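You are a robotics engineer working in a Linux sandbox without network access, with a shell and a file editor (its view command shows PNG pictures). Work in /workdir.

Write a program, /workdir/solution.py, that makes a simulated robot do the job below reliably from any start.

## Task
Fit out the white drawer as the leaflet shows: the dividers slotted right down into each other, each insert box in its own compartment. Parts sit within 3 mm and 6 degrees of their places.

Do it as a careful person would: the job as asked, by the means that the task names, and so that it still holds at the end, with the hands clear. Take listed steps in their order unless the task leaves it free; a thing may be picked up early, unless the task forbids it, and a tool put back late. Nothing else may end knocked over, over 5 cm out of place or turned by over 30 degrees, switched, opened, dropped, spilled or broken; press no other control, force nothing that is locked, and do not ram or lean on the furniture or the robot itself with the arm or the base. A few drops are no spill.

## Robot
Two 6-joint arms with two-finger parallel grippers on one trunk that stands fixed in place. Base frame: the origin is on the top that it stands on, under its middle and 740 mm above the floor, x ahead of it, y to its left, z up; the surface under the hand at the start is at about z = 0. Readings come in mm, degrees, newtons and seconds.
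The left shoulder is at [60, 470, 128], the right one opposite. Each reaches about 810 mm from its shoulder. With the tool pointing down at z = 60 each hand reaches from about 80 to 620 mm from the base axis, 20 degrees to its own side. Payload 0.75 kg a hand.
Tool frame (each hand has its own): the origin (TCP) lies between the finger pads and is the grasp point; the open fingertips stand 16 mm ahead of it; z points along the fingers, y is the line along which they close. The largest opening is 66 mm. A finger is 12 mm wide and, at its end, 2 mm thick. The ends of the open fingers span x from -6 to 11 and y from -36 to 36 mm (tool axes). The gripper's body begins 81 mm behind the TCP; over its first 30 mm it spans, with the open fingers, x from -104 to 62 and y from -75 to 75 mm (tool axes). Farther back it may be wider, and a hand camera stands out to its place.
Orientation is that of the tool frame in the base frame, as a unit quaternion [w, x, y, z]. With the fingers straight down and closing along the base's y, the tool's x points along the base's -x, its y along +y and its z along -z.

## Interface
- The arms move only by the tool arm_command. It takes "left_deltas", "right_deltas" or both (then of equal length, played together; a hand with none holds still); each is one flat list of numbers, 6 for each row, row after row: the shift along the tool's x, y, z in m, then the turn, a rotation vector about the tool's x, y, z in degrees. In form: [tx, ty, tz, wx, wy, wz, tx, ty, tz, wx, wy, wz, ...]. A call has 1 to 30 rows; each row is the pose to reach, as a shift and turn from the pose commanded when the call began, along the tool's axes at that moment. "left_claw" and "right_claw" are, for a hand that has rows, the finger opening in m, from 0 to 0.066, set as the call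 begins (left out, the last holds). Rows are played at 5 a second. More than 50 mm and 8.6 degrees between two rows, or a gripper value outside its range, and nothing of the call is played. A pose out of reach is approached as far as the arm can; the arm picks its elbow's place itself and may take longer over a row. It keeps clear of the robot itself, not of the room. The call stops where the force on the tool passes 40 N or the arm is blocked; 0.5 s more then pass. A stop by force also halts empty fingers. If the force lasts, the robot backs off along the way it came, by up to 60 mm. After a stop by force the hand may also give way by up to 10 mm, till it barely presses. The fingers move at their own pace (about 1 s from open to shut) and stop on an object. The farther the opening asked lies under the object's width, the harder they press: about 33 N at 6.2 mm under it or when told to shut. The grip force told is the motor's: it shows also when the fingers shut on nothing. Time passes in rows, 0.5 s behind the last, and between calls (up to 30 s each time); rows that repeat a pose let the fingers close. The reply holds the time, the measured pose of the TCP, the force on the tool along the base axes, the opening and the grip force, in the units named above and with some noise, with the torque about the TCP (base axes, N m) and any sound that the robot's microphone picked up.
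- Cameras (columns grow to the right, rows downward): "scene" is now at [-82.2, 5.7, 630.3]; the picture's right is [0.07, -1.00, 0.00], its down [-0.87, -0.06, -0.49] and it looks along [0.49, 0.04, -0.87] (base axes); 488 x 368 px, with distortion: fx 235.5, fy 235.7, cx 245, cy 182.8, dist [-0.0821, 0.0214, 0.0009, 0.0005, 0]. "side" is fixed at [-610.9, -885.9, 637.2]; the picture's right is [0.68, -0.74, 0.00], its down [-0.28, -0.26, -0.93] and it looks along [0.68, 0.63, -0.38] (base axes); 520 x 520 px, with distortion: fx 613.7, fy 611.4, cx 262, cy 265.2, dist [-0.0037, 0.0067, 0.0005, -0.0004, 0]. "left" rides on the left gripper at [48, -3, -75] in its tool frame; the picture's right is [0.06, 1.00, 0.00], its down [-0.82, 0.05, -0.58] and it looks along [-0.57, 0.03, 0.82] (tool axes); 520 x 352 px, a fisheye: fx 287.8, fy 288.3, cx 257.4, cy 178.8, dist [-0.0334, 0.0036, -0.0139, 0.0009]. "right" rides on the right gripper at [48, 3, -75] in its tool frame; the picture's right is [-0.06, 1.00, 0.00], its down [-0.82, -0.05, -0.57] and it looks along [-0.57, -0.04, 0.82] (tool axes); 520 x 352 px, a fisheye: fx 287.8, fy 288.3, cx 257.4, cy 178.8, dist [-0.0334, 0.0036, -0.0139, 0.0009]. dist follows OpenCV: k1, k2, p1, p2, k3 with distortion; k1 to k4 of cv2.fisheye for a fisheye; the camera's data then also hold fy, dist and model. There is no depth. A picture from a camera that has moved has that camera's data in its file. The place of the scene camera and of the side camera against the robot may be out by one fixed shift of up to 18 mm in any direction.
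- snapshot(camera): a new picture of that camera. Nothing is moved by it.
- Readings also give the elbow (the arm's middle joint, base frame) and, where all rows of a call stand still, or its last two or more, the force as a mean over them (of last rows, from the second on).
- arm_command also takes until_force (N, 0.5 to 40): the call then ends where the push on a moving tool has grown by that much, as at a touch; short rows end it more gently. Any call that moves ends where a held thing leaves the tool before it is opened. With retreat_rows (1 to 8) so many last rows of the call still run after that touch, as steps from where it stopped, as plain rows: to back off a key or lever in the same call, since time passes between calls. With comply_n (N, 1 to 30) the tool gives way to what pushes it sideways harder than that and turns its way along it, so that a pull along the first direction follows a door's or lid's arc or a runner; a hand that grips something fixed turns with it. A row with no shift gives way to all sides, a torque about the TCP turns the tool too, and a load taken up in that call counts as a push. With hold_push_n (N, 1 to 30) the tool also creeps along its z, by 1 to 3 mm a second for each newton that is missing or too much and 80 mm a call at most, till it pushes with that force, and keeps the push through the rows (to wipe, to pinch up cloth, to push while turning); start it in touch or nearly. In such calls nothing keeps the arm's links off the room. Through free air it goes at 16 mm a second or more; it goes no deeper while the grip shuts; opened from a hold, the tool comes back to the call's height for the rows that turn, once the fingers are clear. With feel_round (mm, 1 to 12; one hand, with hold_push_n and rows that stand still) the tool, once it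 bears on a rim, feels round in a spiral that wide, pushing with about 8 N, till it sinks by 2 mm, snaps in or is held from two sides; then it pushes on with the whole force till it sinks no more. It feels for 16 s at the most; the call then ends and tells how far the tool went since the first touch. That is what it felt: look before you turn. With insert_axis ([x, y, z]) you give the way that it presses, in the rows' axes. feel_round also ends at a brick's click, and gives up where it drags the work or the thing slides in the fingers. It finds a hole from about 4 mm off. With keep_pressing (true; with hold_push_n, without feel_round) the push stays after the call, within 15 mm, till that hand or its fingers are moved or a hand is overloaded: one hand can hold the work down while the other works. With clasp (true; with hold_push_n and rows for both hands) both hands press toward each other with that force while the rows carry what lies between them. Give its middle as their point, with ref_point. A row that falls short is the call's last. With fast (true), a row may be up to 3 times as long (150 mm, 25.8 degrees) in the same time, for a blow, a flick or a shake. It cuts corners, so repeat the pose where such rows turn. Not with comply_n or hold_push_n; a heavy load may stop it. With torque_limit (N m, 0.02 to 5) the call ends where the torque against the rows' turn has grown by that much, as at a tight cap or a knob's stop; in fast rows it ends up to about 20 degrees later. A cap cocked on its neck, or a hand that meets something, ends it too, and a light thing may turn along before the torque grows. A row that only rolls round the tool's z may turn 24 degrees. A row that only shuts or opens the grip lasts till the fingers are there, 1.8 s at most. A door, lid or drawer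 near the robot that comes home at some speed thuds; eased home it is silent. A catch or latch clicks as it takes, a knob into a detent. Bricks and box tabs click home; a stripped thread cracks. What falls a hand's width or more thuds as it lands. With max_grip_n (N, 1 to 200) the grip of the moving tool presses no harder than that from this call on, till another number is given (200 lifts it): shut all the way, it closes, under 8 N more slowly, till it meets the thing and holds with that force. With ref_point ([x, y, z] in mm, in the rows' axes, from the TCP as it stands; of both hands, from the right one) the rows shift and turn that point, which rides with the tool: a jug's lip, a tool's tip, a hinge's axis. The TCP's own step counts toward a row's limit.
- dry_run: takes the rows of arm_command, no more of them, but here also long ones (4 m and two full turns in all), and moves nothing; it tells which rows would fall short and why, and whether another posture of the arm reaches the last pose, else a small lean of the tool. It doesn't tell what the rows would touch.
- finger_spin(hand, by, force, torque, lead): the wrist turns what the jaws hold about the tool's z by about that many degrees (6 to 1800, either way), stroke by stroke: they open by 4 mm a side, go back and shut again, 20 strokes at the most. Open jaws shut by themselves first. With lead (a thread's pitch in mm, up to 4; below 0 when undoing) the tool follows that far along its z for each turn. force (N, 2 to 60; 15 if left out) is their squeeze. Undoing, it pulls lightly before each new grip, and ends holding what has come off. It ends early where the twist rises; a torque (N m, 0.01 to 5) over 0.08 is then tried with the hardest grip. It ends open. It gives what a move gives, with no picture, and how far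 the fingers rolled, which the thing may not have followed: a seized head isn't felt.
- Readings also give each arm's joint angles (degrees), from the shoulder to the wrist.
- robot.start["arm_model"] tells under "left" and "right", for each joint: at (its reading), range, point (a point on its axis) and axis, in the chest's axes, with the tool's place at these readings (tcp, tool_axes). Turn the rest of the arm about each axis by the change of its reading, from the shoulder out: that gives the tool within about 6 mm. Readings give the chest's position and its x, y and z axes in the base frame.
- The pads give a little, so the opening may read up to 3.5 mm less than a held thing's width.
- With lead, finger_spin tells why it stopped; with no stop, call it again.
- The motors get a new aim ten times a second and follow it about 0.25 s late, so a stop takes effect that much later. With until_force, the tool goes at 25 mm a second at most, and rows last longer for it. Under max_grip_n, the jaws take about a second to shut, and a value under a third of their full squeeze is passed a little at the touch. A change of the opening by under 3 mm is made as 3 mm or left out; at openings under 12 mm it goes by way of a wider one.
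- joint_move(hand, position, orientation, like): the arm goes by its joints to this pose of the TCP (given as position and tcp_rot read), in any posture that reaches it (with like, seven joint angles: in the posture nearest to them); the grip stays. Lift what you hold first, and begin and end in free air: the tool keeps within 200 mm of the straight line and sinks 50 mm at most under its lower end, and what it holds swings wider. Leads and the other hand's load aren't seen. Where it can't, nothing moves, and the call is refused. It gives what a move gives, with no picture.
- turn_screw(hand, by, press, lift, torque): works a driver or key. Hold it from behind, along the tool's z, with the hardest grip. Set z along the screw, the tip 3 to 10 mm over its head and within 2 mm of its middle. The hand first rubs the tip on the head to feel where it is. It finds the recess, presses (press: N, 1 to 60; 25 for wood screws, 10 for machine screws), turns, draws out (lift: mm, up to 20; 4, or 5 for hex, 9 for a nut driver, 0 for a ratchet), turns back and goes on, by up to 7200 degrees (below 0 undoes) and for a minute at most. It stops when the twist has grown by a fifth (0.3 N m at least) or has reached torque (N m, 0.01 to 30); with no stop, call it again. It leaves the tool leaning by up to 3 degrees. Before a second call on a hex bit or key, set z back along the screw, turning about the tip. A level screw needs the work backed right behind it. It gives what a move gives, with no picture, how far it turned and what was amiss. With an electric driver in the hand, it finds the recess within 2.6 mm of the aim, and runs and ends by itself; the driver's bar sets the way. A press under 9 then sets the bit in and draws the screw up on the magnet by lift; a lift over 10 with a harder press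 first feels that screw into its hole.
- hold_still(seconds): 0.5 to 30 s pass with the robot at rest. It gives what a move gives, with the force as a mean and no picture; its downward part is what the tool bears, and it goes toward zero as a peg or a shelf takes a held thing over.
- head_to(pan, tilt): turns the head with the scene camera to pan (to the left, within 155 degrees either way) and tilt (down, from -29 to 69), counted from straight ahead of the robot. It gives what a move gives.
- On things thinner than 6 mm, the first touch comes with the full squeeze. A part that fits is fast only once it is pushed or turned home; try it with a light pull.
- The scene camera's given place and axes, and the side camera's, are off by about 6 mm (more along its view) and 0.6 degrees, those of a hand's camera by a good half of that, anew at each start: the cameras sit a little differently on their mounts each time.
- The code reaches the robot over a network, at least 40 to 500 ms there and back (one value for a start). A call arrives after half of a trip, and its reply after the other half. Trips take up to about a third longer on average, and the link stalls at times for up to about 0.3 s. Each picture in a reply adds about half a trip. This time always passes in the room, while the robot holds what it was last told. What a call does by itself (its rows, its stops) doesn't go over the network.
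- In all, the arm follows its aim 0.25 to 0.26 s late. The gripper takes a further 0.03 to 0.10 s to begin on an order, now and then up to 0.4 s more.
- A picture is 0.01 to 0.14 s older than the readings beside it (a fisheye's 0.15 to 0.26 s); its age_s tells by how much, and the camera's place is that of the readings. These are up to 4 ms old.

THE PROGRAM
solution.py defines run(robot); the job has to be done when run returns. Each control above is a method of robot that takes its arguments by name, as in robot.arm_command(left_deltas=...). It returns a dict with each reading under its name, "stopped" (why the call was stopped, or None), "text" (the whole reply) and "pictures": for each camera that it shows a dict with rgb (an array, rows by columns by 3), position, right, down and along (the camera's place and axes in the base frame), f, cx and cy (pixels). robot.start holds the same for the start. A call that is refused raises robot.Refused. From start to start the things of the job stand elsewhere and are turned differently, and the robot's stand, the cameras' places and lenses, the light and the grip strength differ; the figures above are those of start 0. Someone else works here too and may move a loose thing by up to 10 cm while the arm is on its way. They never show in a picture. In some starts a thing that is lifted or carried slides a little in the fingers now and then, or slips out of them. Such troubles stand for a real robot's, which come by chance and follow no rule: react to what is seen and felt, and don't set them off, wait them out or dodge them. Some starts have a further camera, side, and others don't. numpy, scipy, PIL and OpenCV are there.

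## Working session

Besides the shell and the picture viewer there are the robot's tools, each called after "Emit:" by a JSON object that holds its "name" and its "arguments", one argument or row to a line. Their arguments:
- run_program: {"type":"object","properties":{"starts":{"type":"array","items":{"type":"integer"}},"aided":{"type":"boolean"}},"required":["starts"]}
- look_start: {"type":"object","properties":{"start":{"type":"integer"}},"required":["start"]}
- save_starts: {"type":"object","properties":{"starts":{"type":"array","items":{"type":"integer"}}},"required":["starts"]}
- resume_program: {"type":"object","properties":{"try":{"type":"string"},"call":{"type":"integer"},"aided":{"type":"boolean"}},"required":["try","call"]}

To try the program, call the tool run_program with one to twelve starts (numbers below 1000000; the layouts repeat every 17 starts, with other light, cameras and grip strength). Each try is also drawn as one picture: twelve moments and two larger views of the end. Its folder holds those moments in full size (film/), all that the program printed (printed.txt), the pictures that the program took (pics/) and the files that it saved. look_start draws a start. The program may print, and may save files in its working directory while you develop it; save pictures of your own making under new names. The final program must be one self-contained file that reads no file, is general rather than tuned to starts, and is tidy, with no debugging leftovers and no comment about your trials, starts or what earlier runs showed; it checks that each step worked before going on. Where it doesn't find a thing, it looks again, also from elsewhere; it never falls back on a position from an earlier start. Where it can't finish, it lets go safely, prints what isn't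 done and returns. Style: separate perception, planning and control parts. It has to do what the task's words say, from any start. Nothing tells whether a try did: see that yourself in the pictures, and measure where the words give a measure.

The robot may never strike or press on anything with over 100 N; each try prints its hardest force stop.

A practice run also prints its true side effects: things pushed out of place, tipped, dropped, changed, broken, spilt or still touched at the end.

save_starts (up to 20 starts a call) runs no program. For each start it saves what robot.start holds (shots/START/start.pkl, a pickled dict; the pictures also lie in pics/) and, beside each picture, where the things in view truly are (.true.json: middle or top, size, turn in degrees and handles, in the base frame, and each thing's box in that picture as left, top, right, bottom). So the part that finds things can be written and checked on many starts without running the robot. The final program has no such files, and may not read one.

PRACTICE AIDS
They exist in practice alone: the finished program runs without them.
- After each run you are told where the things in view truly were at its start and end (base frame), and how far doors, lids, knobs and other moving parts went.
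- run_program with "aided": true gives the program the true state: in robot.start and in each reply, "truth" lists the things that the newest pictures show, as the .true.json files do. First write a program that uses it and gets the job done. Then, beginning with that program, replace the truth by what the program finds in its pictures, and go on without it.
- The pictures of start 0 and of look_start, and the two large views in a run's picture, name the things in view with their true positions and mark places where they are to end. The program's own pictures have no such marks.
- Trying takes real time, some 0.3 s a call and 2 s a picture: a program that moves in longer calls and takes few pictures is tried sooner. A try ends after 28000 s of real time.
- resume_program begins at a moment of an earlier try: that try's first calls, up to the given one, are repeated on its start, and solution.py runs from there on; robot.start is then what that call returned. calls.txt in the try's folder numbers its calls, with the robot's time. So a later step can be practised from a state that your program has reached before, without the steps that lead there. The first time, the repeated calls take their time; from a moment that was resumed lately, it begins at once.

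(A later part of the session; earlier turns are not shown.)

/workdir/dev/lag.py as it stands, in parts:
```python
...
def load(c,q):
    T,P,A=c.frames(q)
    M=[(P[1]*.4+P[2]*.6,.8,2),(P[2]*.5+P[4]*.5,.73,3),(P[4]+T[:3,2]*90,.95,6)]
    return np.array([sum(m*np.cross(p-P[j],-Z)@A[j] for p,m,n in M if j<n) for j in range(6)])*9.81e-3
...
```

```bash
cd /workdir && ls runs/018_start105 | head -20; ls runs/018_start105/pics | tail -30; sed 's/<H[^>]*>/H/g' runs/018_start105/log.txt | tail -45 | cut -c1-260
```

```text
calls.txt
film
film.png
log.txt
o000_right.jpg
o001_left.jpg
o002_left.jpg
o003_left.jpg
o004_left.jpg
o005_left.jpg
o006_left.jpg
o007_left.jpg
o008_left.jpg
o009_right.jpg
o010_left.jpg
o010_right.jpg
o011_left.jpg
o011_right.jpg
o012_left.jpg
o012_right.jpg
413_right.json
413_right.png
414_left.json
414_left.png
416_right.json
416_right.png
417_left.json
417_left.png
419_right.json
419_right.png
420_left.json
420_left.png
422_right.json
422_right.png
423_left.json
423_left.png
425_right.json
425_right.png
426_left.json
426_left.png
430_right.json
430_right.png
431_left.json
431_left.png
435_scene.json
435_scene.png
437_right.json
437_right.png
441_left.json
441_left.png
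[344 568s]   at [2.3 2.6] [-1.2  1.3  2.4  0.1 -0.3 -0.1] F [ 0.6 -0.1  1.4] grip [ 0.2 -0.2  1.1 -0.7 -0.1  0.4]
[349 575s] HARDLY 118 blue sup 0.71 all 0.96 blur 1.4; sup 0.72 all 0.96 blur 3.8; sup 0.68 all 0.96 blur 11.2; l[ 0.2  0.6 -0.2 -0.1  0.  -0.1] r[-0.  0.  0.  0. -0. -0.] f [-0.2  0.3 -0.9 -0.8  0.2  0.3]
[349 575s]   RELEASED [-1.3 -0.5] [-0.7  0.8 -0.9 -0.8  0.2  0.1]
[349 575s] === FIT blue right grip [ 0.  0. 47.] 0.00 seat [ 27. -54.] 180.00
[352 585s] LOOK 119 blue sup 0.87 all 0.87 blur 4.9; r[ 2.  -0.5 -9.6 -0.9  0.4  0.4] f [ 0.2 -0.1 -0.  -0.   0.   0.2]
[354 588s] HARDLY 120 blue sup 0.77 all 0.77 blur 1.1; sup 0.78 all 0.78 blur 4.6; sup 0.77 all 0.77 blur 13.6; r[ 0.5 -0.1  6.7  0.8  0.4 -0.1] f [-0.2  0.3  0.  -0.   0.  -0.2]
[354 588s]   approach 34 [-0.2  0.6  5.9  0.4  0.5 -0.3]
[356 590s] HARDLY 121 blue sup 0.80 all 0.80 blur 0.3; sup 0.80 all 0.80 blur 4.5; sup 0.76 all 0.76 blur 13.5; r[-0.2 -0.   0.  -0.1  0.1  0. ] f [ 0.2  0.1  0.  -0.   0.  -0. ]
[356 590s]   approach 34 [-0.8 -0.8  0.5  0.1  0.1 -0.1]
[358 592s] HARDLY 122 blue sup 0.69 all 0.69 blur 0.6; sup 0.72 all 0.72 blur 4.5; sup 0.76 all 0.76 blur 13.3; r[ -4.7 -10.1   3.3   3.1  -1.6  -1. ] f [-10.7  -4.9   0.    0.   -0.    1.3]
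[358 592s]   approach 0 [-1.1  0.7  2.7  3.2 -1.5  0.3]
[360 594s] HARDLY 123 blue sup 0.79 all 0.79 blur 0.6; sup 0.78 all 0.78 blur 4.5; sup 0.77 all 0.77 blur 13.3; r[-2.5  0.6 -0.7 -0.  -0.3 -0.1] f [ 1.1 -1.8 -0.  -0.  -0.   0.2]
[360 594s]   approach 0 [-0.4  0.1 -0.2 -0.3 -0.4 -0. ]
[361 598s]   width 44.60
[364 602s] LOOK 124 blue sup 0.95 all 0.95 blur 1.5; r[0. 0. 0. 0. 0. 0.] f [-1.5  0.9  0.8  0.3  1.  -1. ]
[364 602s]   at [84.9 86.2] [-271.3 -280.4   85.5    0.8    0.9  -29.5] F [ 0.4  0.2 -1.7] grip [-0.6  0.6  0.6 -1.  -0.4 -1. ]
[367 613s] HARDLY 125 blue sup 0.85 all 0.31 blur 0.3; sup 0.95 all 0.94 blur 4.2; r[ 8.3  7.8  0.5 -2.1  1.8 -0.2] f [ 0.4 -0.4  5.1 -1.4 -0.4  0.1]
[367 613s]   at [83.8 85.9] [ 8.4 10.5 84.8  0.2 -2.4  0.4] F [-1.6 -5.3 -1.4] grip [-1.2  0.5  5.6 -0.7  1.  -0.9]
[368 613s] LOOK 126 drawer sup 0.94 all 0.93 blur 0.2; r[-0.  0. -0. -0.  0.  0.] f [ 0.  0. -0. -0.  0.  0.]
[368 613s]   lookout [ 1.3 -0.3  2.2 -0.2  0.7  0.3]
[370 619s] LOOK 127 drawer sup 0.95 all 0.95 blur 14.9; l[ 0.1 -0.5 -1.5  0.  -0.5  0.3] f [-0.1  0.1 -0.   0.   0.  -0. ]
[372 619s] LOOK 128 blue sup 0.96 all 0.95 blur 2.1; r[-0. -0. -0. -0.  0.  0.] l[-0.   0.   0.1 -0.  -0.   0. ] f [ 0.2 -0.1  0.7 -0.3 -0.2  0.1]
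[372 619s]   at [84.6 86.7] [ 8.6 10.4 85.6 -0.  -2.6  0.5] F [-2.1 -5.1 -1.5] grip [-1.3  0.4  6.4 -0.5  1.3 -0.8]
[373 624s]    inch [ 0.5 -0.3  1.3 -0.3 -0.1  0.2] 0.75
[375 624s] HARDLY 129 blue sup 0.80 all 0.93 blur 0.5; sup 0.80 all 0.94 blur 5.6; sup 0.81 all 0.94 blur 16.6; r[ 0.1  0.2 -0.2 -0.1  0.1  0. ] l[-0.1  0.  -0.   0.  -0.  -0. ] f [ 0.  -0.1 -0.2 -0.1 -0.1  0. ]
[375 624s]   at [61.1 61.6] [ 0.9 -0.2 61.4 -0.3 -0.3  0.2] F [0.3 0.  1.1] grip [-1.2  0.4  6.2 -0.4  1.3 -0.8]
[375 624s]   lined up [ 0.9 -0.2  1.4 -0.3 -0.3  0.2] 0.99
[378 628s] LOOK 130 blue sup 0.88 all 0.94 blur 2.1; r[ 0.1 -0.1  0.4  0.1 -0.  -0.1] l[ 0.  0.  0.  0.  0. -0.] f [ 0.1  0.1 -0.2  0.1 -0.1  0. ]
[378 628s]   at [40.7 40.9] [-0.4  0.1 40.8  0.2 -0.1 -0.1] F [-0.1 -0.   1.1] grip [-1.2  0.4  6.  -0.3  1.2 -0.8]
[381 631s] LOOK 131 blue sup 0.94 all 0.94 blur 2.1; r[ 0.1 -0.1 -0.1  0.   0.   0. ] l[ 0.  0.  0. -0.  0.  0.] f [ 0.   0.7 -0.   0.7 -0.1 -0. ]
[381 631s]   at [18.8 19.5] [-0.1  0.7 19.1  0.8 -0.1 -0.3] F [0.4 0.4 1.1] grip [-1.4  0.4  6.  -0.3  0.6 -0.8]
[384 634s] LOOK 132 blue sup 0.85 all 0.94 blur 2.1; r[ 0.1  0.2 -0.2 -0.  -0.   0. ] l[ 0.  0. -0.  0. -0. -0.] f [ 0.  -1.9  0.3 -2.  -0.   0. ]
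[384 634s]   at [1.2 2.8] [-0.2 -1.4  2.  -1.9 -0.1 -0.2] F [0.9 0.9 2.1] grip [-0.9  0.4  6.4 -0.3  2.6 -0.8]
[389 646s] HARDLY 133 blue sup 0.71 all 0.56 blur 1.4; sup 0.73 all 0.56 blur 4.0; sup 0.70 all 0.56 blur 11.7; r[-0.2 -0.3  0.1 -0.   0.1  0. ] l[-0.1 -0.5 -0.  -0.1  0.   0. ] f [-0.8  0.3 -1.3 -0.  -0.2  0.9]
[389 646s]   RELEASED [-1.4 -1.2] [-1.2 -0.2 -1.3 -0.  -0.2  0.4]
[392 658s] stock drawer 0.92 long holder 0.75 long 0.18 long 0.18 short holder 0.88 short 0.20 short 0.74 short 0.55 red 0.90 blue 0.48 red 0.80 blue 0.55 leaflet 0.00
[392 658s] search drawer 0.48 0.68
[392 658s] search long holder 0.63 0.75
[392 658s] found long holder [230.5 385.9  11. ] 93.17 0.00
[394 673s] LOOK 134 short holder sup 0.94 all 0.94 blur 8.4; r[-0.3  0.2 -0.3 -0.1 -0.1  0.1] f [ 0.  0.  0.  0.  0. -0.]
[394 673s] search drawer 0.31 0.47
[397 709s] LOOK 135 long holder sup 0.97 all 0.97 blur 7.5; l[-0.6  0.1 -0.8  0.  -0.2  0.2] f [ 0.  -0.  -0.   0.  -0.   0.1]
[397 709s] search drawer 0.51 0.72
[397 709s] found drawer [290.4  36.4  31. ] -97.87 0.00
[397 709s] END real 931.16
```

```bash
cd /workdir && cat dev/mont.py dev/sum.py; grep -n "\[3[2-5][0-9] " runs/018_start116/log.txt | sed 's/<H[^>]*>/H/g' | cut -c1-240 | head -50
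```

```text
import sys,cv2,numpy as np
def mont(ims,cols=3,scale=1.0,out='/workdir/view/m.png',labels=None):
    ims=[cv2.resize(i,None,fx=scale,fy=scale,interpolation=cv2.INTER_CUBIC if scale>1 else cv2.INTER_AREA) for i in ims]
    H=max(i.shape[0] for i in ims);W=max(i.shape[1] for i in ims)
    rows=(len(ims)+cols-1)//cols
    M=np.zeros((rows*H,cols*W,3),np.uint8)
    for k,i in enumerate(ims):
        i=i.copy()
        if labels: cv2.putText(i,str(labels[k]),(4,16),0,0.5,(0,0,0),3);cv2.putText(i,str(labels[k]),(4,16),0,0.5,(0,255,255),1)
        M[k//cols*H:k//cols*H+i.shape[0],k%cols*W:k%cols*W+i.shape[1]]=i
    cv2.imwrite(out,M)
if __name__=='__main__':
    cols=int(sys.argv[1]);sc=float(sys.argv[2]);fs=sys.argv[3:]
    mont([cv2.imread(f) for f in fs],cols,sc,labels=[f.split('/')[-1][:-4] for f in fs])
import sys,re,glob
for d in sys.argv[1:]:
    print('##',d); cur=''
    for l in open(d+'/log.txt'):
        m=re.match(r'\[(\d+) (\d+)s\] *(.*)',l)
        if not m: continue
        c,t,x=m.groups(); nums=lambda x:[float(v) for v in re.findall(r'-?\d+\.?\d*',x)]
        if x.startswith('=== '):
            if cur: print(cur)
            w=x.split(); n=nums(x); cur='[%s %ss] %s %s'%(c,t,w[2],w[3][0].upper())+(' s%d l%d:'%(max(abs(n[0]),abs(n[1])),n[3]) if w[1]=='FIT' else ' '+w[1])
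        elif x.startswith('approach'): cur+='a'
        elif x.startswith('inch'): cur+='.'
        elif x.startswith('lined'): cur+='|'
        elif x.startswith('at '):
            n=nums(x)
            if n[0]<51.5: cur+=' %d'%round(n[0]) + ('/%d'%round(n[1]) if n[1]-n[0]>1.5 else '')
        elif x.startswith('wiggle'): cur+=' w'
        elif x.startswith('RELEASED'): cur+=' => '+' '.join('%.1f'%v for v in nums(x)[2:])
        elif x.startswith(('HARDLY','NOTSEEN')): cur+=' <%s%s %s>'%(x[0],x.split()[1],' '.join(a[1:]+'/'+b[1:] for a,b in re.findall(r'sup (\S+) all (\S+)',x)))
        elif x.startswith(('STOP','TROUBLE','!')): cur+=' {'+c+' '+x[:150]+'}'
        elif x.startswith('END'): cur+=' END %ss real %s'%(t,x.split()[-1])
    print(cur)
260:[320 667s] HARDLY 109 blue sup 0.71 all 0.94 blur 0.3; sup 0.77 all 0.94 blur 4.2; sup 0.74 all 0.93 blur 12.6; r[ 1.8 -0.1  5.2  0.7  0.6 -0.2] f [ 0.  -1.   3.9 -2.5  0.1 -0.2]
261:[320 667s]   at [77.5 79.9] [-1.1 -1.4 78.7 -2.2  0.8 -0.2] F [-0.9 -3.1 -0.8] grip [ 2.4  0.   8.2  0.9 -1.5 -0.1]
262:[321 667s] LOOK 110 drawer sup 0.95 all 0.96 blur 0.2; r[ 0.  0. -0.  0. -0. -0.] f [-0. -0.  0. -0. -0.  0.]
263:[321 667s]   lookout [ 0.9  0.3  1.3  0.3  1.5 -1.2]
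264:[323 676s] LOOK 111 drawer sup 0.97 all 0.94 blur 9.4; l[-1.1 -0.6  0.1  0.1 -0.2 -0.1] f [ 0. -0.  0. -0.  0.  0.]
265:[325 676s] HARDLY 112 blue sup 0.79 all 0.94 blur 1.9; sup 0.79 all 0.94 blur 5.4; sup 0.80 all 0.94 blur 15.2; r[ 0.1  0.  -0.   0.  -0.  -0. ] l[ 0.1  0.  -0.   0.  -0.  -0. ] f [-0.1  0.9  0.5  0.5  0.2 -0.2]
266:[325 676s]   at [78.2 80.3] [-1.1 -0.4 79.2 -1.7  0.9 -0.4] F [-0.6 -3.4 -0.8] grip [ 1.8  0.   8.8  0.7 -2.  -0.4]
267:[326 682s]    inch [ 0.9  0.2  0.5  0.  -0.1  0. ] 0.84
268:[328 682s] LOOK 113 blue sup 0.82 all 0.94 blur 0.5; r[-0.6 -0.2  0.1 -0.  -0.1  0. ] l[ 0. -0. -0.  0. -0. -0.] f [-0.1  0.1 -0.   0.1  0.1 -0.1]
269:[328 682s]   at [60.4 60.4] [ 0.5 -0.3 60.4 -0.   0.  -0.1] F [-0.6  0.8  0.9] grip [ 1.8  0.   8.7  0.5 -2.1 -0.4]
270:[328 682s]   lined up [ 0.5 -0.3  0.4 -0.   0.  -0.1] 0.60
271:[331 686s] LOOK 114 blue sup 0.89 all 0.94 blur 1.8; r[ 0.3 -0.2 -0.3 -0.  -0.  -0. ] l[-0. -0. -0. -0. -0. -0.] f [-0.1 -0.  -0.1 -0.1  0.1 -0. ]
272:[331 686s]   at [40.2 40.4] [-0.  -0.1 40.3 -0.2  0.1 -0. ] F [ 0.3 -0.1  0.7] grip [ 1.7  0.   8.6  0.5 -1.9 -0.5]
273:[334 690s] LOOK 115 blue sup 0.93 all 0.96 blur 1.8; r[-0.1  0.1  0.  -0.   0.   0.1] l[-0. -0. -0. -0. -0. -0.] f [-0.1  0.1  0.2  0.1  0.1 -0. ]
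274:[334 690s]   at [19.7 19.8] [ 0.7 -0.3 19.7 -0.1  0.   0.2] F [-0.1  0.6  1.4] grip [ 1.7  0.   8.8  0.4 -2.  -0.5]
275:[337 694s] LOOK 116 blue sup 0.87 all 0.94 blur 1.7; r[-0.1 -0.4 -0.2  0.1  0.   0.1] l[-0.1 -0.   0.1  0.  -0.   0. ] f [-0.1 -0.4  0.  -0.4  0.1 -0. ]
276:[337 694s]   at [2.3 2.7] [ 0.6 -0.6  2.5 -0.5  0.1 -0. ] F [-0.5 -0.1  5.7] grip [ 1.8  0.1  8.9  0.3 -1.6 -0.5]
277:[342 707s] HARDLY 117 blue sup 0.61 all 0.43 blur 1.4; sup 0.60 all 0.42 blur 3.6; sup 0.60 all 0.42 blur 10.3; r[ 0.4  0.7  0.3 -0.   0.1 -0.2] l[-0.1 -0.1  0.1  0.  -0.  -0. ] f [-0.2  0.8 -0.8  0.2  0.3 -0.9]
278:[342 707s]   RELEASED [-1.  -0.6] [ 0.3  0.3 -0.8  0.2  0.3 -1.1]
279:[342 707s] === FIT blue left grip [ 0.  0. 47.] 0.00 seat [-27.   0.] 90.00
280:[344 716s] HARDLY 118 blue sup 0.71 all 0.48 blur 4.9; sup 0.74 all 0.49 blur 6.7; sup 0.70 all 0.47 blur 14.8; l[-0.3  1.5 -0.6 -0.   0.  -0.6] f [ 1.1 -1.4 -0.  -0.  -0.   0.3]
281:[346 719s] HARDLY 119 blue sup 0.73 all 0.64 blur 1.0; sup 0.77 all 0.63 blur 4.6; sup 0.78 all 0.64 blur 13.7; l[ 0.4  0.3 -0.1 -0.1  0.   0.2] f [ 0.1 -0.  -0.  -0.  -0.   0. ]
282:[346 719s]   approach 34 [ 1.5 -0.5 -0.   0.2  0.1  0.4]
283:[348 722s] HARDLY 120 blue sup 0.71 all 0.76 blur 0.6; sup 0.79 all 0.82 blur 4.5; sup 0.75 all 0.80 blur 13.4; l[-2.7  2.1 -1.7 -0.5 -1.   0. ] f [ 2.8 -3.3 -0.   0.   0.   1.2]
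284:[348 722s]   approach 0 [ 0.7 -0.2 -2.2 -0.7 -0.8  1.4]
285:[350 725s] HARDLY 121 blue sup 0.77 all 0.81 blur 0.3; sup 0.75 all 0.80 blur 4.5; sup 0.71 all 0.76 blur 13.4; l[-0.9  0.5  0.  -0.1 -0.2 -0.2] f [ 0.4 -0.9 -0.   0.   0.   0.2]
286:[350 725s]   approach 0 [ 0.4 -0.7 -0.8 -0.  -0.  -0. ]
287:[351 729s]   width 44.50
288:[354 734s] HARDLY 122 blue sup 0.88 all 0.52 blur 1.5; sup 0.87 all 0.51 blur 4.4; sup 0.85 all 0.57 blur 12.7; l[-0.  -0.2 -1.8  0.2 -0.1  0. ] f [ 0.4 -1.4  1.1 -1.4  0.1  0. ]
289:[354 734s]   at [87.7 89.5] [113.5 170.5  88.6  -1.8  -0.6  66.3] F [ 0.5 -0.1 -2.1] grip [-0.6 -0.5  0.3 -0.   1.  -0. ]
290:[356 744s] STOP/SOUND stopped in row 12 (left hand): the held thing left the tool; the commanded pose is now the measured one None
291:[356 744s] TROUBLE stopped in row 12 (left hand): the held thing left the tool; the commanded pose is now the measured one
292:[358 748s]   width 0.00
```

```bash
cd /workdir && python dev/mont.py 2 1.3 runs/018_start105/pics/383_right.png runs/018_start105/pics/384_left.png runs/018_start105/pics/388_right.png runs/018_start105/pics/389_left.png runs/018_start116/pics/337_left.png runs/018_start116/pics/342_left.png; sed -n '383,390p' runs/018_start105/calls.txt | cut -c1-300; python - <<'E'
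import pickle
for d,rng in (('018_start105',range(381,389)),('018_start116',range(334,342))):
    R=pickle.load(open('/workdir/runs/%s/rec.pkl'%d,'rb'))
    for i in rng:
        n,k,r=R['calls'][i]
        if n!='snapshot': print(i+1,n,{a:b for a,b in k.items() if 'deltas' not in a},r['right_position'],r['right_width'],r['right_grasp_force'],r['right_ft_force'],r.get('right_mean force'),r.get('sound'))
E
```

```text
383 634.4 s snapshot
384 634.7 s snapshot
385 641.6 s arm_command
386 644.1 s arm_command
387 646.2 s arm_command
388 646.3 s snapshot
389 646.6 s snapshot
390 652.4 s arm_command
382 arm_command {} [249.6, 13.1, 62.2] 44.2 13.9 [1.1, 0.2, 0.9] [0.91, 0.91, 2.15] None
385 arm_command {'max_grip_n': 200, 'right_claw': np.float64(0.058)} [249.8, 12.9, 62.6] 47.6 0.0 [1.2, 1.4, 9.0] [0.42, 0.52, 8.63] None
386 arm_command {} [250.5, 12.7, 96.1] 58.0 0.1 [-0.1, 2.3, -3.7] [0.79, 2.84, -3.65] None
387 arm_command {} [251.6, 12.1, 134.5] 58.2 0.1 [-0.4, 0.5, -1.7] [0.18, 0.54, -1.96] None
335 arm_command {} [208.4, -69.5, 68.0] 44.2 14.3 [0.2, -0.4, 3.2] [-0.48, -0.06, 5.72] None
338 arm_command {'max_grip_n': 200, 'right_claw': np.float64(0.058)} [208.6, -69.3, 68.1] 45.4 0.1 [-0.3, 0.4, 9.1] [-0.24, 0.03, 8.83] None
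339 arm_command {} [207.9, -69.5, 100.1] 45.8 0.1 [0.5, 0.8, -5.1] [1.09, 0.89, -4.41] None
340 arm_command {} [205.5, -69.3, 139.4] 45.8 0.0 [1.1, -0.1, -3.2] [0.23, 0.87, -3.61] None[ WARN:0@0.015] global loadsave.cpp:275 findDecoder imread_('runs/018_start105/pics/383_right.png'): can't open/read file: check file path/integrity
[ WARN:0@0.015] global loadsave.cpp:275 findDecoder imread_('runs/018_start105/pics/384_left.png'): can't open/read file: check file path/integrity
[ WARN:0@0.015] global loadsave.cpp:275 findDecoder imread_('runs/018_start105/pics/388_right.png'): can't open/read file: check file path/integrity
[ WARN:0@0.015] global loadsave.cpp:275 findDecoder imread_('runs/018_start105/pics/389_left.png'): can't open/read file: check file path/integrity
[ WARN:0@0.015] global loadsave.cpp:275 findDecoder imread_('runs/018_start116/pics/337_left.png'): can't open/read file: check file path/integrity
[ WARN:0@0.015] global loadsave.cpp:275 findDecoder imread_('runs/018_start116/pics/342_left.png'): can't open/read file: check file path/integrity
Traceback (most recent call last):
  File "/workdir/dev/mont.py", line 14, in <module>
    mont([cv2.imread(f) for f in fs],cols,sc,labels=[f.split('/')[-1][:-4] for f in fs])
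    ~~~~^^^^^^^^^^^^^^^^^^^^^^^^^^^^^^^^^^^^^^^^^^^^^^^^^^^^^^^^^^^^^^^^^^^^^^^^^^^^^^^^
  File "/workdir/dev/mont.py", line 3, in mont
    ims=[cv2.resize(i,None,fx=scale,fy=scale,interpolation=cv2.INTER_CUBIC if scale>1 else cv2.INTER_AREA) for i in ims]
         ~~~~~~~~~~^^^^^^^^^^^^^^^^^^^^^^^^^^^^^^^^^^^^^^^^^^^^^^^^^^^^^^^^^^^^^^^^^^^^^^^^^^^^^^^^^^^^^^^
cv2.error: OpenCV(4.12.0) /io/opencv/modules/imgproc/src/resize.cpp:4208: error: (-215:Assertion failed) !ssize.empty() in function 'resize'
```

View /workdir/view/m.png

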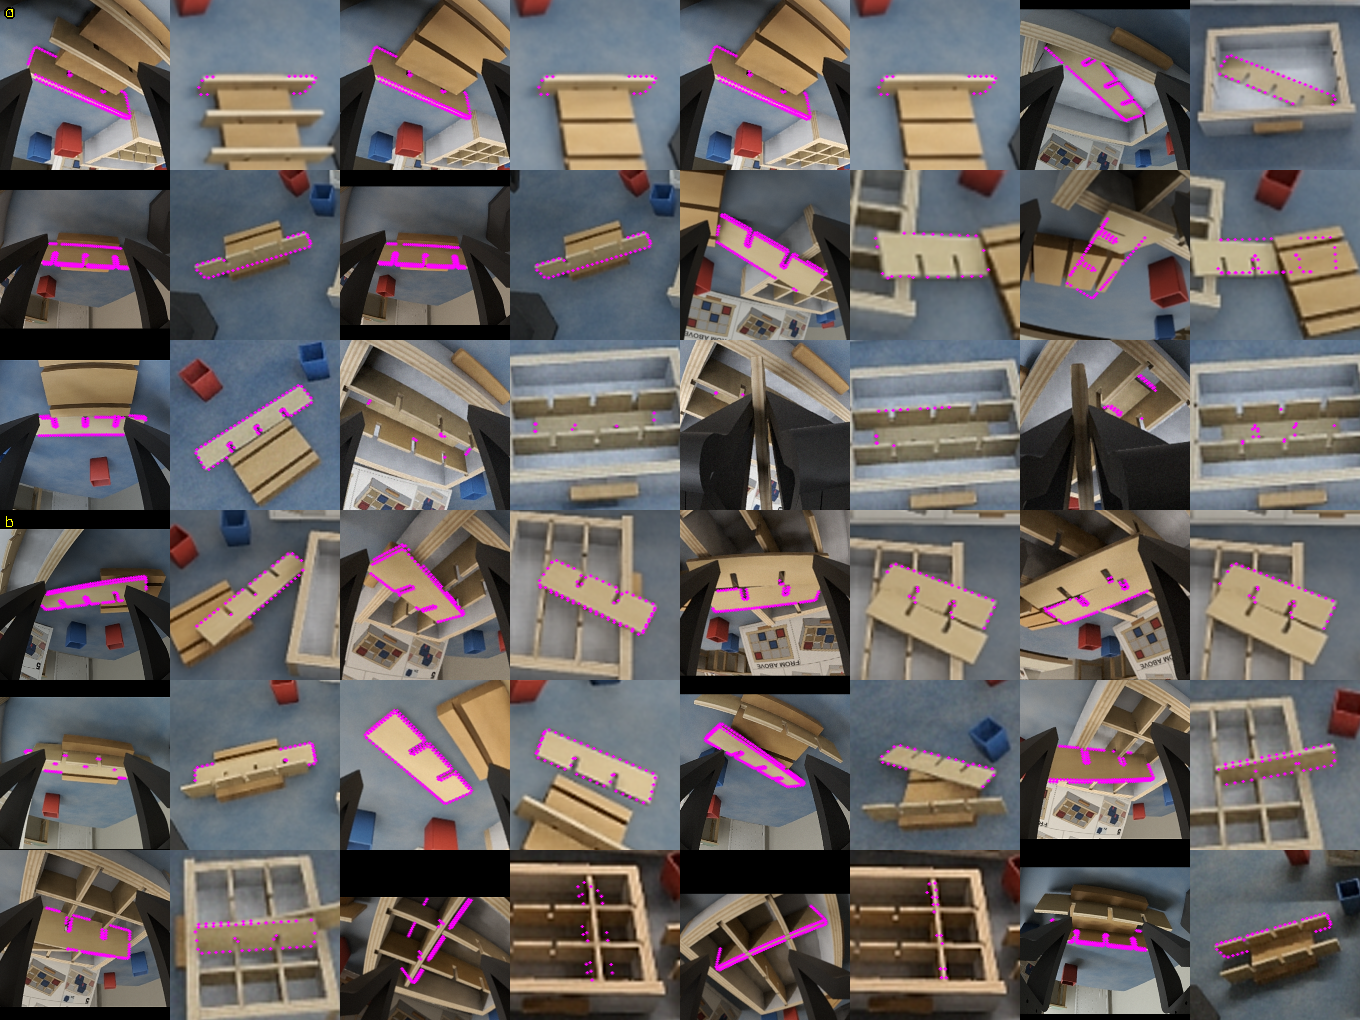

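```bash
cd /workdir && python dev/mont.py 2 1.1 runs/018_start105/o132_right.jpg runs/018_start105/o132_left.jpg runs/018_start105/o133_right.jpg runs/018_start105/o133_left.jpg runs/018_start116/o116_left.jpg runs/018_start116/o117_left.jpg
```

```text
(no output)
```

View /workdir/view/m.png

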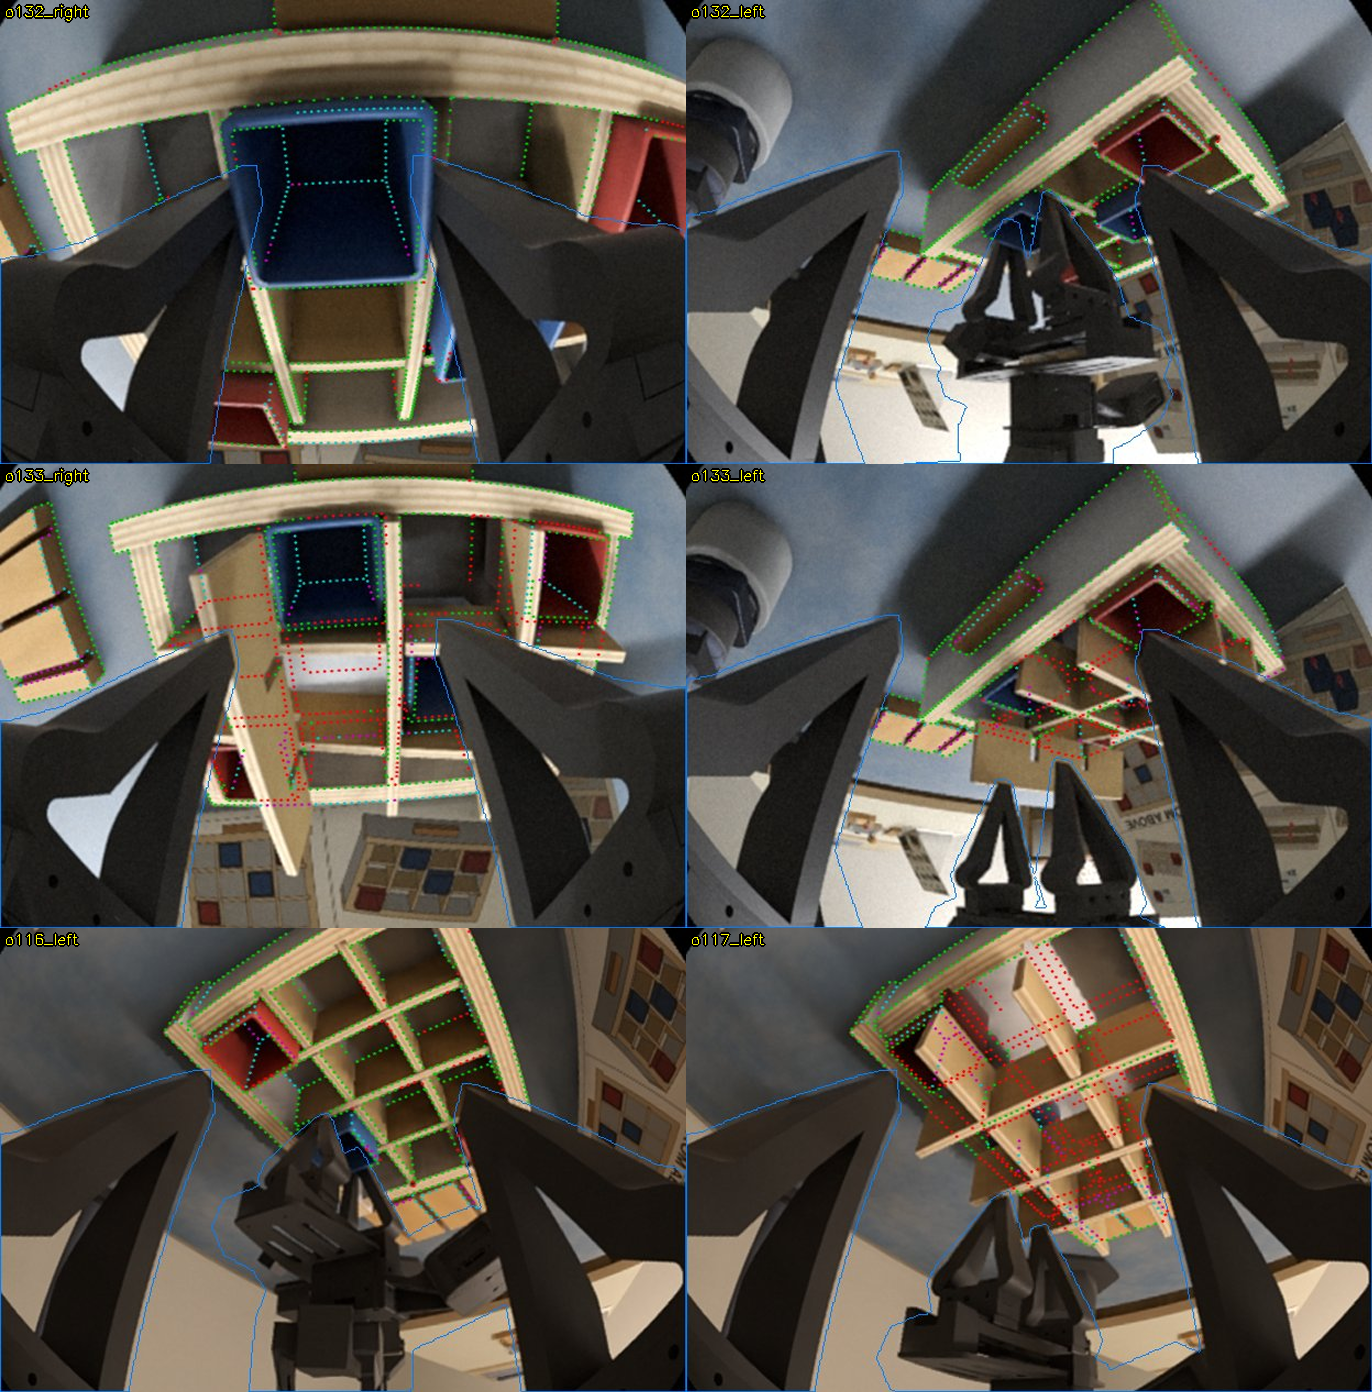

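```bash
cd /workdir && cat dev/replay.py dev/common.py dev/r2.py dev/ed.py; ls runs; grep -h "stock" runs/01[78]_*/log.txt | cut -c1-220 | tail -30
```

```text
exec(open('/workdir/dev/common.py').read())
class Run:
    def __init__(s,d): s.d=d; s.R=pickle.load(open(d+'/rec.pkl','rb')); s.rec=s.R['rec']
    def picture(s,name,number):
        data=dict(s.R['calls'][number-1][2]['pictures'][name])
        k=[i for i,c in enumerate(s.R['calls']) if c[2].get('pictures')].index(number-1)
        fs=[f for f in sorted(glob.glob(s.d+'/pics/*.png'),key=lambda f:int(f.split('/')[-1].split('_')[0])) if int(f.split('/')[-1].split('_')[0])>0]
        assert fs[k].endswith(name+'.png'),(fs[k],name)
        data['rgb']=cv2.imread(fs[k])[...,::-1]; return Picture(data)
    def world(s,i,after=False):
        r=s.rec[i]; st=r['state']; W=World(s.R['start']); fr=[]
        FS=r['after'] if after else st['frames']
        for f in FS:
            if 'name' in f: x=W.hands[f['name']]; x.motors,x.error,x.opening,x.local=f['motors'],f['error'],f['opening'],f['local']
            else: x=Frame(f['local'],None,f['kind'])
            fr.append(x)
        for x,f in zip(fr,FS): x.parent=None if f['parent'] is None else fr[f['parent']]
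        W.cameras=dict(zip(st['cams'],fr[2:])); W.things=[x for x in fr if x.kind]; W.missing=[]; W.plan={"red":[(-81,-54),(81,54)],"blue":[(27,-54),(-27,0)]}; W.drawer,W.leaflet=[(W.of_kind(k)+[None])[0] for k in('drawer','leaflet')]
        W.belief.frames=[fr[k] if k is not None else Frame(pose()) for k in st['bf']]; W.belief.covariance=st['cov'].copy()
        return W,[W.view(n,s.picture(n,k)) for n,k in r['pics']],fr[r['focus']] if r['focus'] is not None else None
import os
os.environ.update(OMP_NUM_THREADS="1",OPENBLAS_NUM_THREADS="1",MKL_NUM_THREADS="1")
import sys,pickle,glob,json,time
for f in sorted(glob.glob('/workdir/src/*.py')): exec(compile(open(f).read(),f,'exec'))
sys.path.insert(0,'/workdir/dev')
from mont import mont
np.set_printoptions(suppress=True,precision=2,linewidth=200)
def reading(r,h):
    q=r[h+'_tcp_rot']
    return pose(np.array(r[h+'_position'],float), Rotation.from_quat([q[1],q[2],q[3],q[0]]).as_matrix())
def start(s): return pickle.load(open(f'/workdir/shots/{s}/start.pkl','rb'))
def truth(s):
    seen={}
    for f in glob.glob(f'/workdir/shots/{s}/pics/*.true.json'):
        for t in json.load(open(f))['things']: seen[(t['name'],tuple(t['centre']))]=t
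    return list(seen.values())
def true_things(tr):
    out=[]
    for t in tr:
        n=t['name'];x,y,z=t['centre'];T=on_table(x,y,t['yaw'])
        if 'drawer' in n: out.append(Frame(T@pose((0,8,0)),kind='drawer'))
        elif 'divider' in n: out.append(Frame(T@pose((0,0,6)),kind=n.split()[0]))
        elif 'box' in n: out.append(Frame(T,kind=n.split()[0]))
        elif 'leaflet' in n: out.append(Frame(T@pose((0,-94,0))@turn(X,-30),kind='leaflet'))
        elif 'holder' in n: out.append(Frame(T,kind='short holder' if 'wide' in n else 'long holder'))
    for t in out:
        if t.kind in HOLDER_SLOTS:
            H=[o for o in out if o.kind==t.kind+' holder'][0]
            t.attach(H); t.local=pose((0,min(HOLDER_SLOTS[t.kind],key=lambda y:abs(y-t.local[1,3])),6))
    return out
def draw(view,things,fit=None,sc=1.2,crop=None):
    im=np.clip(view.picture.rgb[...,::-1],0,255).astype(np.uint8)
    im=cv2.resize(im,None,fx=sc,fy=sc,interpolation=cv2.INTER_CUBIC)
    cs,_=cv2.findContours(view.hidden,cv2.RETR_LIST,cv2.CHAIN_APPROX_SIMPLE)
    cv2.drawContours(im,[((c+.5)*sc).astype(np.int32) for c in cs],-1,(255,128,0),1)
    def dot(u,c): cv2.circle(im,tuple((((u+.5)*sc-.5)*16).astype(int)),14,c,-1,cv2.LINE_AA,4)
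    if fit is None:
        p=probe_things(view,things,things,3)
        if p:
            for u in p.pixels: dot(u,(255,0,255))
    else:
        o=0
        for p in fit.probes:
            if p.view is view:
                for u,m,c in zip(p.pixels,fit.matched[o:],p.contrast): dot(u,((0,200,0) if m else (0,0,255)) if c else ((200,200,0) if m else (200,0,200)))
            o+=len(p.pixels)
    return im
D6=np.array([1,1,1,57.3,57.3,57.3])

def note(*a): pass
def note_fit(*a): pass
cv2.setNumThreads(1)
exec(open('/workdir/dev/replay.py').read())
R=Run(sys.argv[1]); ims=[]
for i in map(int,sys.argv[2:]):
    W,views,f=R.world(i); e0={h:x.world.copy() for h,x in W.hands.items()}
    row=[draw(v,W.things,sc=.9) for v in views]
    def note_fit(fit,focus,blur):
        print(i,'%.2f %.2f %.1f'%(fit.support(focus),fit.support(),blur),*[offset(e0[h],x.world)*D6 for h,x in W.hands.items()]); global last; last=[draw(v,W.things,fit,sc=.9) for v in views]
    W.track(views,f); ims.append(np.hstack([cv2.resize(x,(468,317)) for x in row+last]))
cv2.imwrite('view/m.png',np.vstack(ims))
def sub(f,a,b):
    import glob
    f=glob.glob('/workdir/src/'+f+'*')[0] if len(f)==1 else f
    s=open(f).read(); assert s.count(a)==1,(f,a,s.count(a)); open(f,'w').write(s.replace(a,b))
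002_start0
003_start0
004_start0
005_start17
005_start20
005_start25
005_start28
005_start30
005_start32
006_start0
007_start0
007_start11
007_start6
008_start0
008_start11
008_start6
009_start13
009_start16
009_start6
009_start8
010_start13
010_start2
010_start6
010_start8
011_start0
011_start1
011_start10
011_start12
011_start14
011_start15
011_start3
011_start4
011_start5
011_start7
011_start8
011_start9
012_start10
012_start11
012_start12
012_start14
012_start15
012_start16
012_start22
012_start26
012_start28
012_start3
012_start4
012_start7
013_start15
013_start22
013_start34
013_start35
013_start36
013_start40
013_start41
013_start42
017_start116
017_start117
017_start139
017_start148
017_start149
017_start36
018_start105
018_start116
018_start117
018_start123
018_start139
018_start143
018_start149
018_start36
[289 649s] stock drawer 0.78 long holder 0.71 long 0.60 long 0.67 short holder 0.81 short 0.23 short 0.39 red 0.96 blue 0.96 red 0.64 blue 0.91 leaflet 0.00
[300 683s] stock drawer 0.78 long holder 0.71 long 0.60 long 0.69 short holder 0.85 short 0.17 short 0.45 red 0.96 blue 0.96 red 0.64 blue 0.91 leaflet 0.00
[311 719s] stock drawer 0.77 long holder 0.71 long 0.60 long 0.66 short holder 0.78 short 0.17 short 0.36 red 0.96 blue 0.96 red 0.64 blue 0.89 leaflet 0.00
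[322 754s] stock drawer 0.79 long holder 0.71 long 0.58 long 0.67 short holder 0.77 short 0.22 short 0.45 red 0.96 blue 0.96 red 0.64 blue 0.91 leaflet 0.00
[333 789s] stock drawer 0.77 long holder 0.71 long 0.60 long 0.67 short holder 0.79 short 0.22 short 0.47 red 0.96 blue 0.96 red 0.64 blue 0.91 leaflet 0.00
[344 824s] stock drawer 0.77 long holder 0.73 long 0.58 long 0.70 short holder 0.81 short 0.22 short 0.45 red 0.96 blue 0.96 red 0.64 blue 0.91 leaflet 0.00
[357 866s] stock drawer 0.77 long holder 0.73 long 0.60 long 0.66 short holder 0.81 short 0.28 short 0.45 red 0.96 blue 0.96 red 0.58 blue 0.91 leaflet 0.00
[161 292s] stock drawer 0.88 long holder 0.93 long 0.71 long 0.16 short holder 0.98 short 0.95 short 0.98 short 0.98 red 0.97 blue 0.92 red 0.94 blue 0.87 leaflet 0.00
[290 539s] stock drawer 0.87 long holder 0.98 long 0.66 long 0.11 short holder 0.94 short 0.95 short 0.95 short 0.98 red 0.96 blue 0.67 red 0.94 blue 0.95 leaflet 0.00
[345 641s] stock drawer 0.87 long holder 0.96 long 0.67 long 0.09 short holder 0.94 short 0.95 short 0.93 short 0.98 red 0.97 blue 0.67 red 0.94 blue 0.93 leaflet 0.00
[482 889s] stock drawer 0.87 long holder 0.96 long 0.63 long 0.09 short holder 0.94 short 0.95 short 0.95 short 0.98 red 0.97 blue 0.62 red 0.94 blue 0.95 leaflet 0.00
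[696 1271s] stock drawer 0.84 long holder 0.96 long 0.81 long 0.14 short holder 0.99 short 0.54 short 0.80 short 0.98 red 0.97 blue 0.62 red 0.92 blue 0.95 leaflet 0.00
[392 658s] stock drawer 0.92 long holder 0.75 long 0.18 long 0.18 short holder 0.88 short 0.20 short 0.74 short 0.55 red 0.90 blue 0.48 red 0.80 blue 0.55 leaflet 0.00
[147 314s] stock drawer 0.97 long holder 0.90 long 0.90 long 0.97 short holder 0.77 short 0.93 short 0.70 red 0.96 blue 0.95 red 0.96 blue 0.80 leaflet 0.00
[361 756s] stock drawer 0.88 long holder 0.90 long 0.26 long 0.36 short holder 0.74 short 0.40 short 0.31 red 0.81 blue 0.64 red 0.16 leaflet 0.00 short 0.20
[382 945s] stock long holder 0.94 leaflet 0.00 short holder 0.77 blue 0.84
[400 1118s] stock long holder 0.94 leaflet 0.00 blue 0.80 short holder 0.75
[412 1161s] stock long holder 0.91 leaflet 0.00 drawer 0.87 long 0.24 long 0.36 short 0.71 short 0.36 red 0.88 blue 0.64 red 0.16 short 0.14 short holder 0.77
[433 1347s] stock long holder 0.94 leaflet 0.00 short holder 0.72 blue 0.80
[451 1528s] stock long holder 0.94 leaflet 0.00 blue 0.83 short holder 0.77
[361 593s] stock drawer 0.97 long holder 0.78 long 0.92 long 0.93 short holder 0.90 short 0.66 short 0.53 short 0.61 red 0.90 blue 0.54 red 0.88 blue 0.72 leaflet 0.00
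[372 676s] stock drawer 0.99 long holder 0.93 long 0.94 long 0.97 short holder 0.90 short 0.71 short 0.77 short 0.58 blue 0.96 red 0.96 blue 0.91 leaflet 0.00
[535 971s] stock drawer 0.99 long holder 0.93 long 0.87 long 0.96 short holder 0.90 short 0.79 short 0.72 short 0.59 blue 0.50 red 0.72 blue 0.66 leaflet 0.00 red 0.80
[394 612s] stock drawer 0.98 long holder 0.72 long 0.95 long 0.88 short holder 0.75 short 0.78 short 0.84 short 0.81 red 0.86 blue 0.69 red 0.72 blue 0.76 leaflet 0.00
[405 626s] stock drawer 0.96 long holder 0.76 long 0.89 long 0.92 short holder 0.73 short 0.59 short 0.58 short 0.66 red 0.81 blue 0.71 red 0.88 blue 0.77 leaflet 0.00
[329 639s] stock drawer 0.98 long holder 0.71 long 0.94 long 0.94 short holder 0.78 short 0.75 short 0.64 short 0.59 red 0.74 blue 0.49 red 0.74 leaflet 0.00
[345 691s] stock drawer 0.97 long 0.90 long 0.97 short 0.81 short 0.63 short 0.52 red 0.79 blue 0.49 red 0.74 leaflet 0.00 long holder 0.72 short holder 0.81
[392 798s] stock drawer 0.98 long 0.91 long 0.91 short 0.82 short 0.65 short 0.64 red 0.79 blue 0.49 red 0.77 leaflet 0.00 long holder 0.72 short holder 0.81 blue 0.60
[295 485s] stock drawer 0.97 long holder 0.96 long 0.74 long 0.90 short holder 0.98 short 0.88 short 0.86 short 0.86 red 0.88 red 0.91 blue 0.95 leaflet 0.00
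[402 676s] stock drawer 0.98 long holder 0.98 long 0.82 long 0.91 short holder 0.98 short 0.94 short 0.78 short 0.77 red 0.88 red 0.91 blue 0.74 leaflet 0.00 blue 0.69
```

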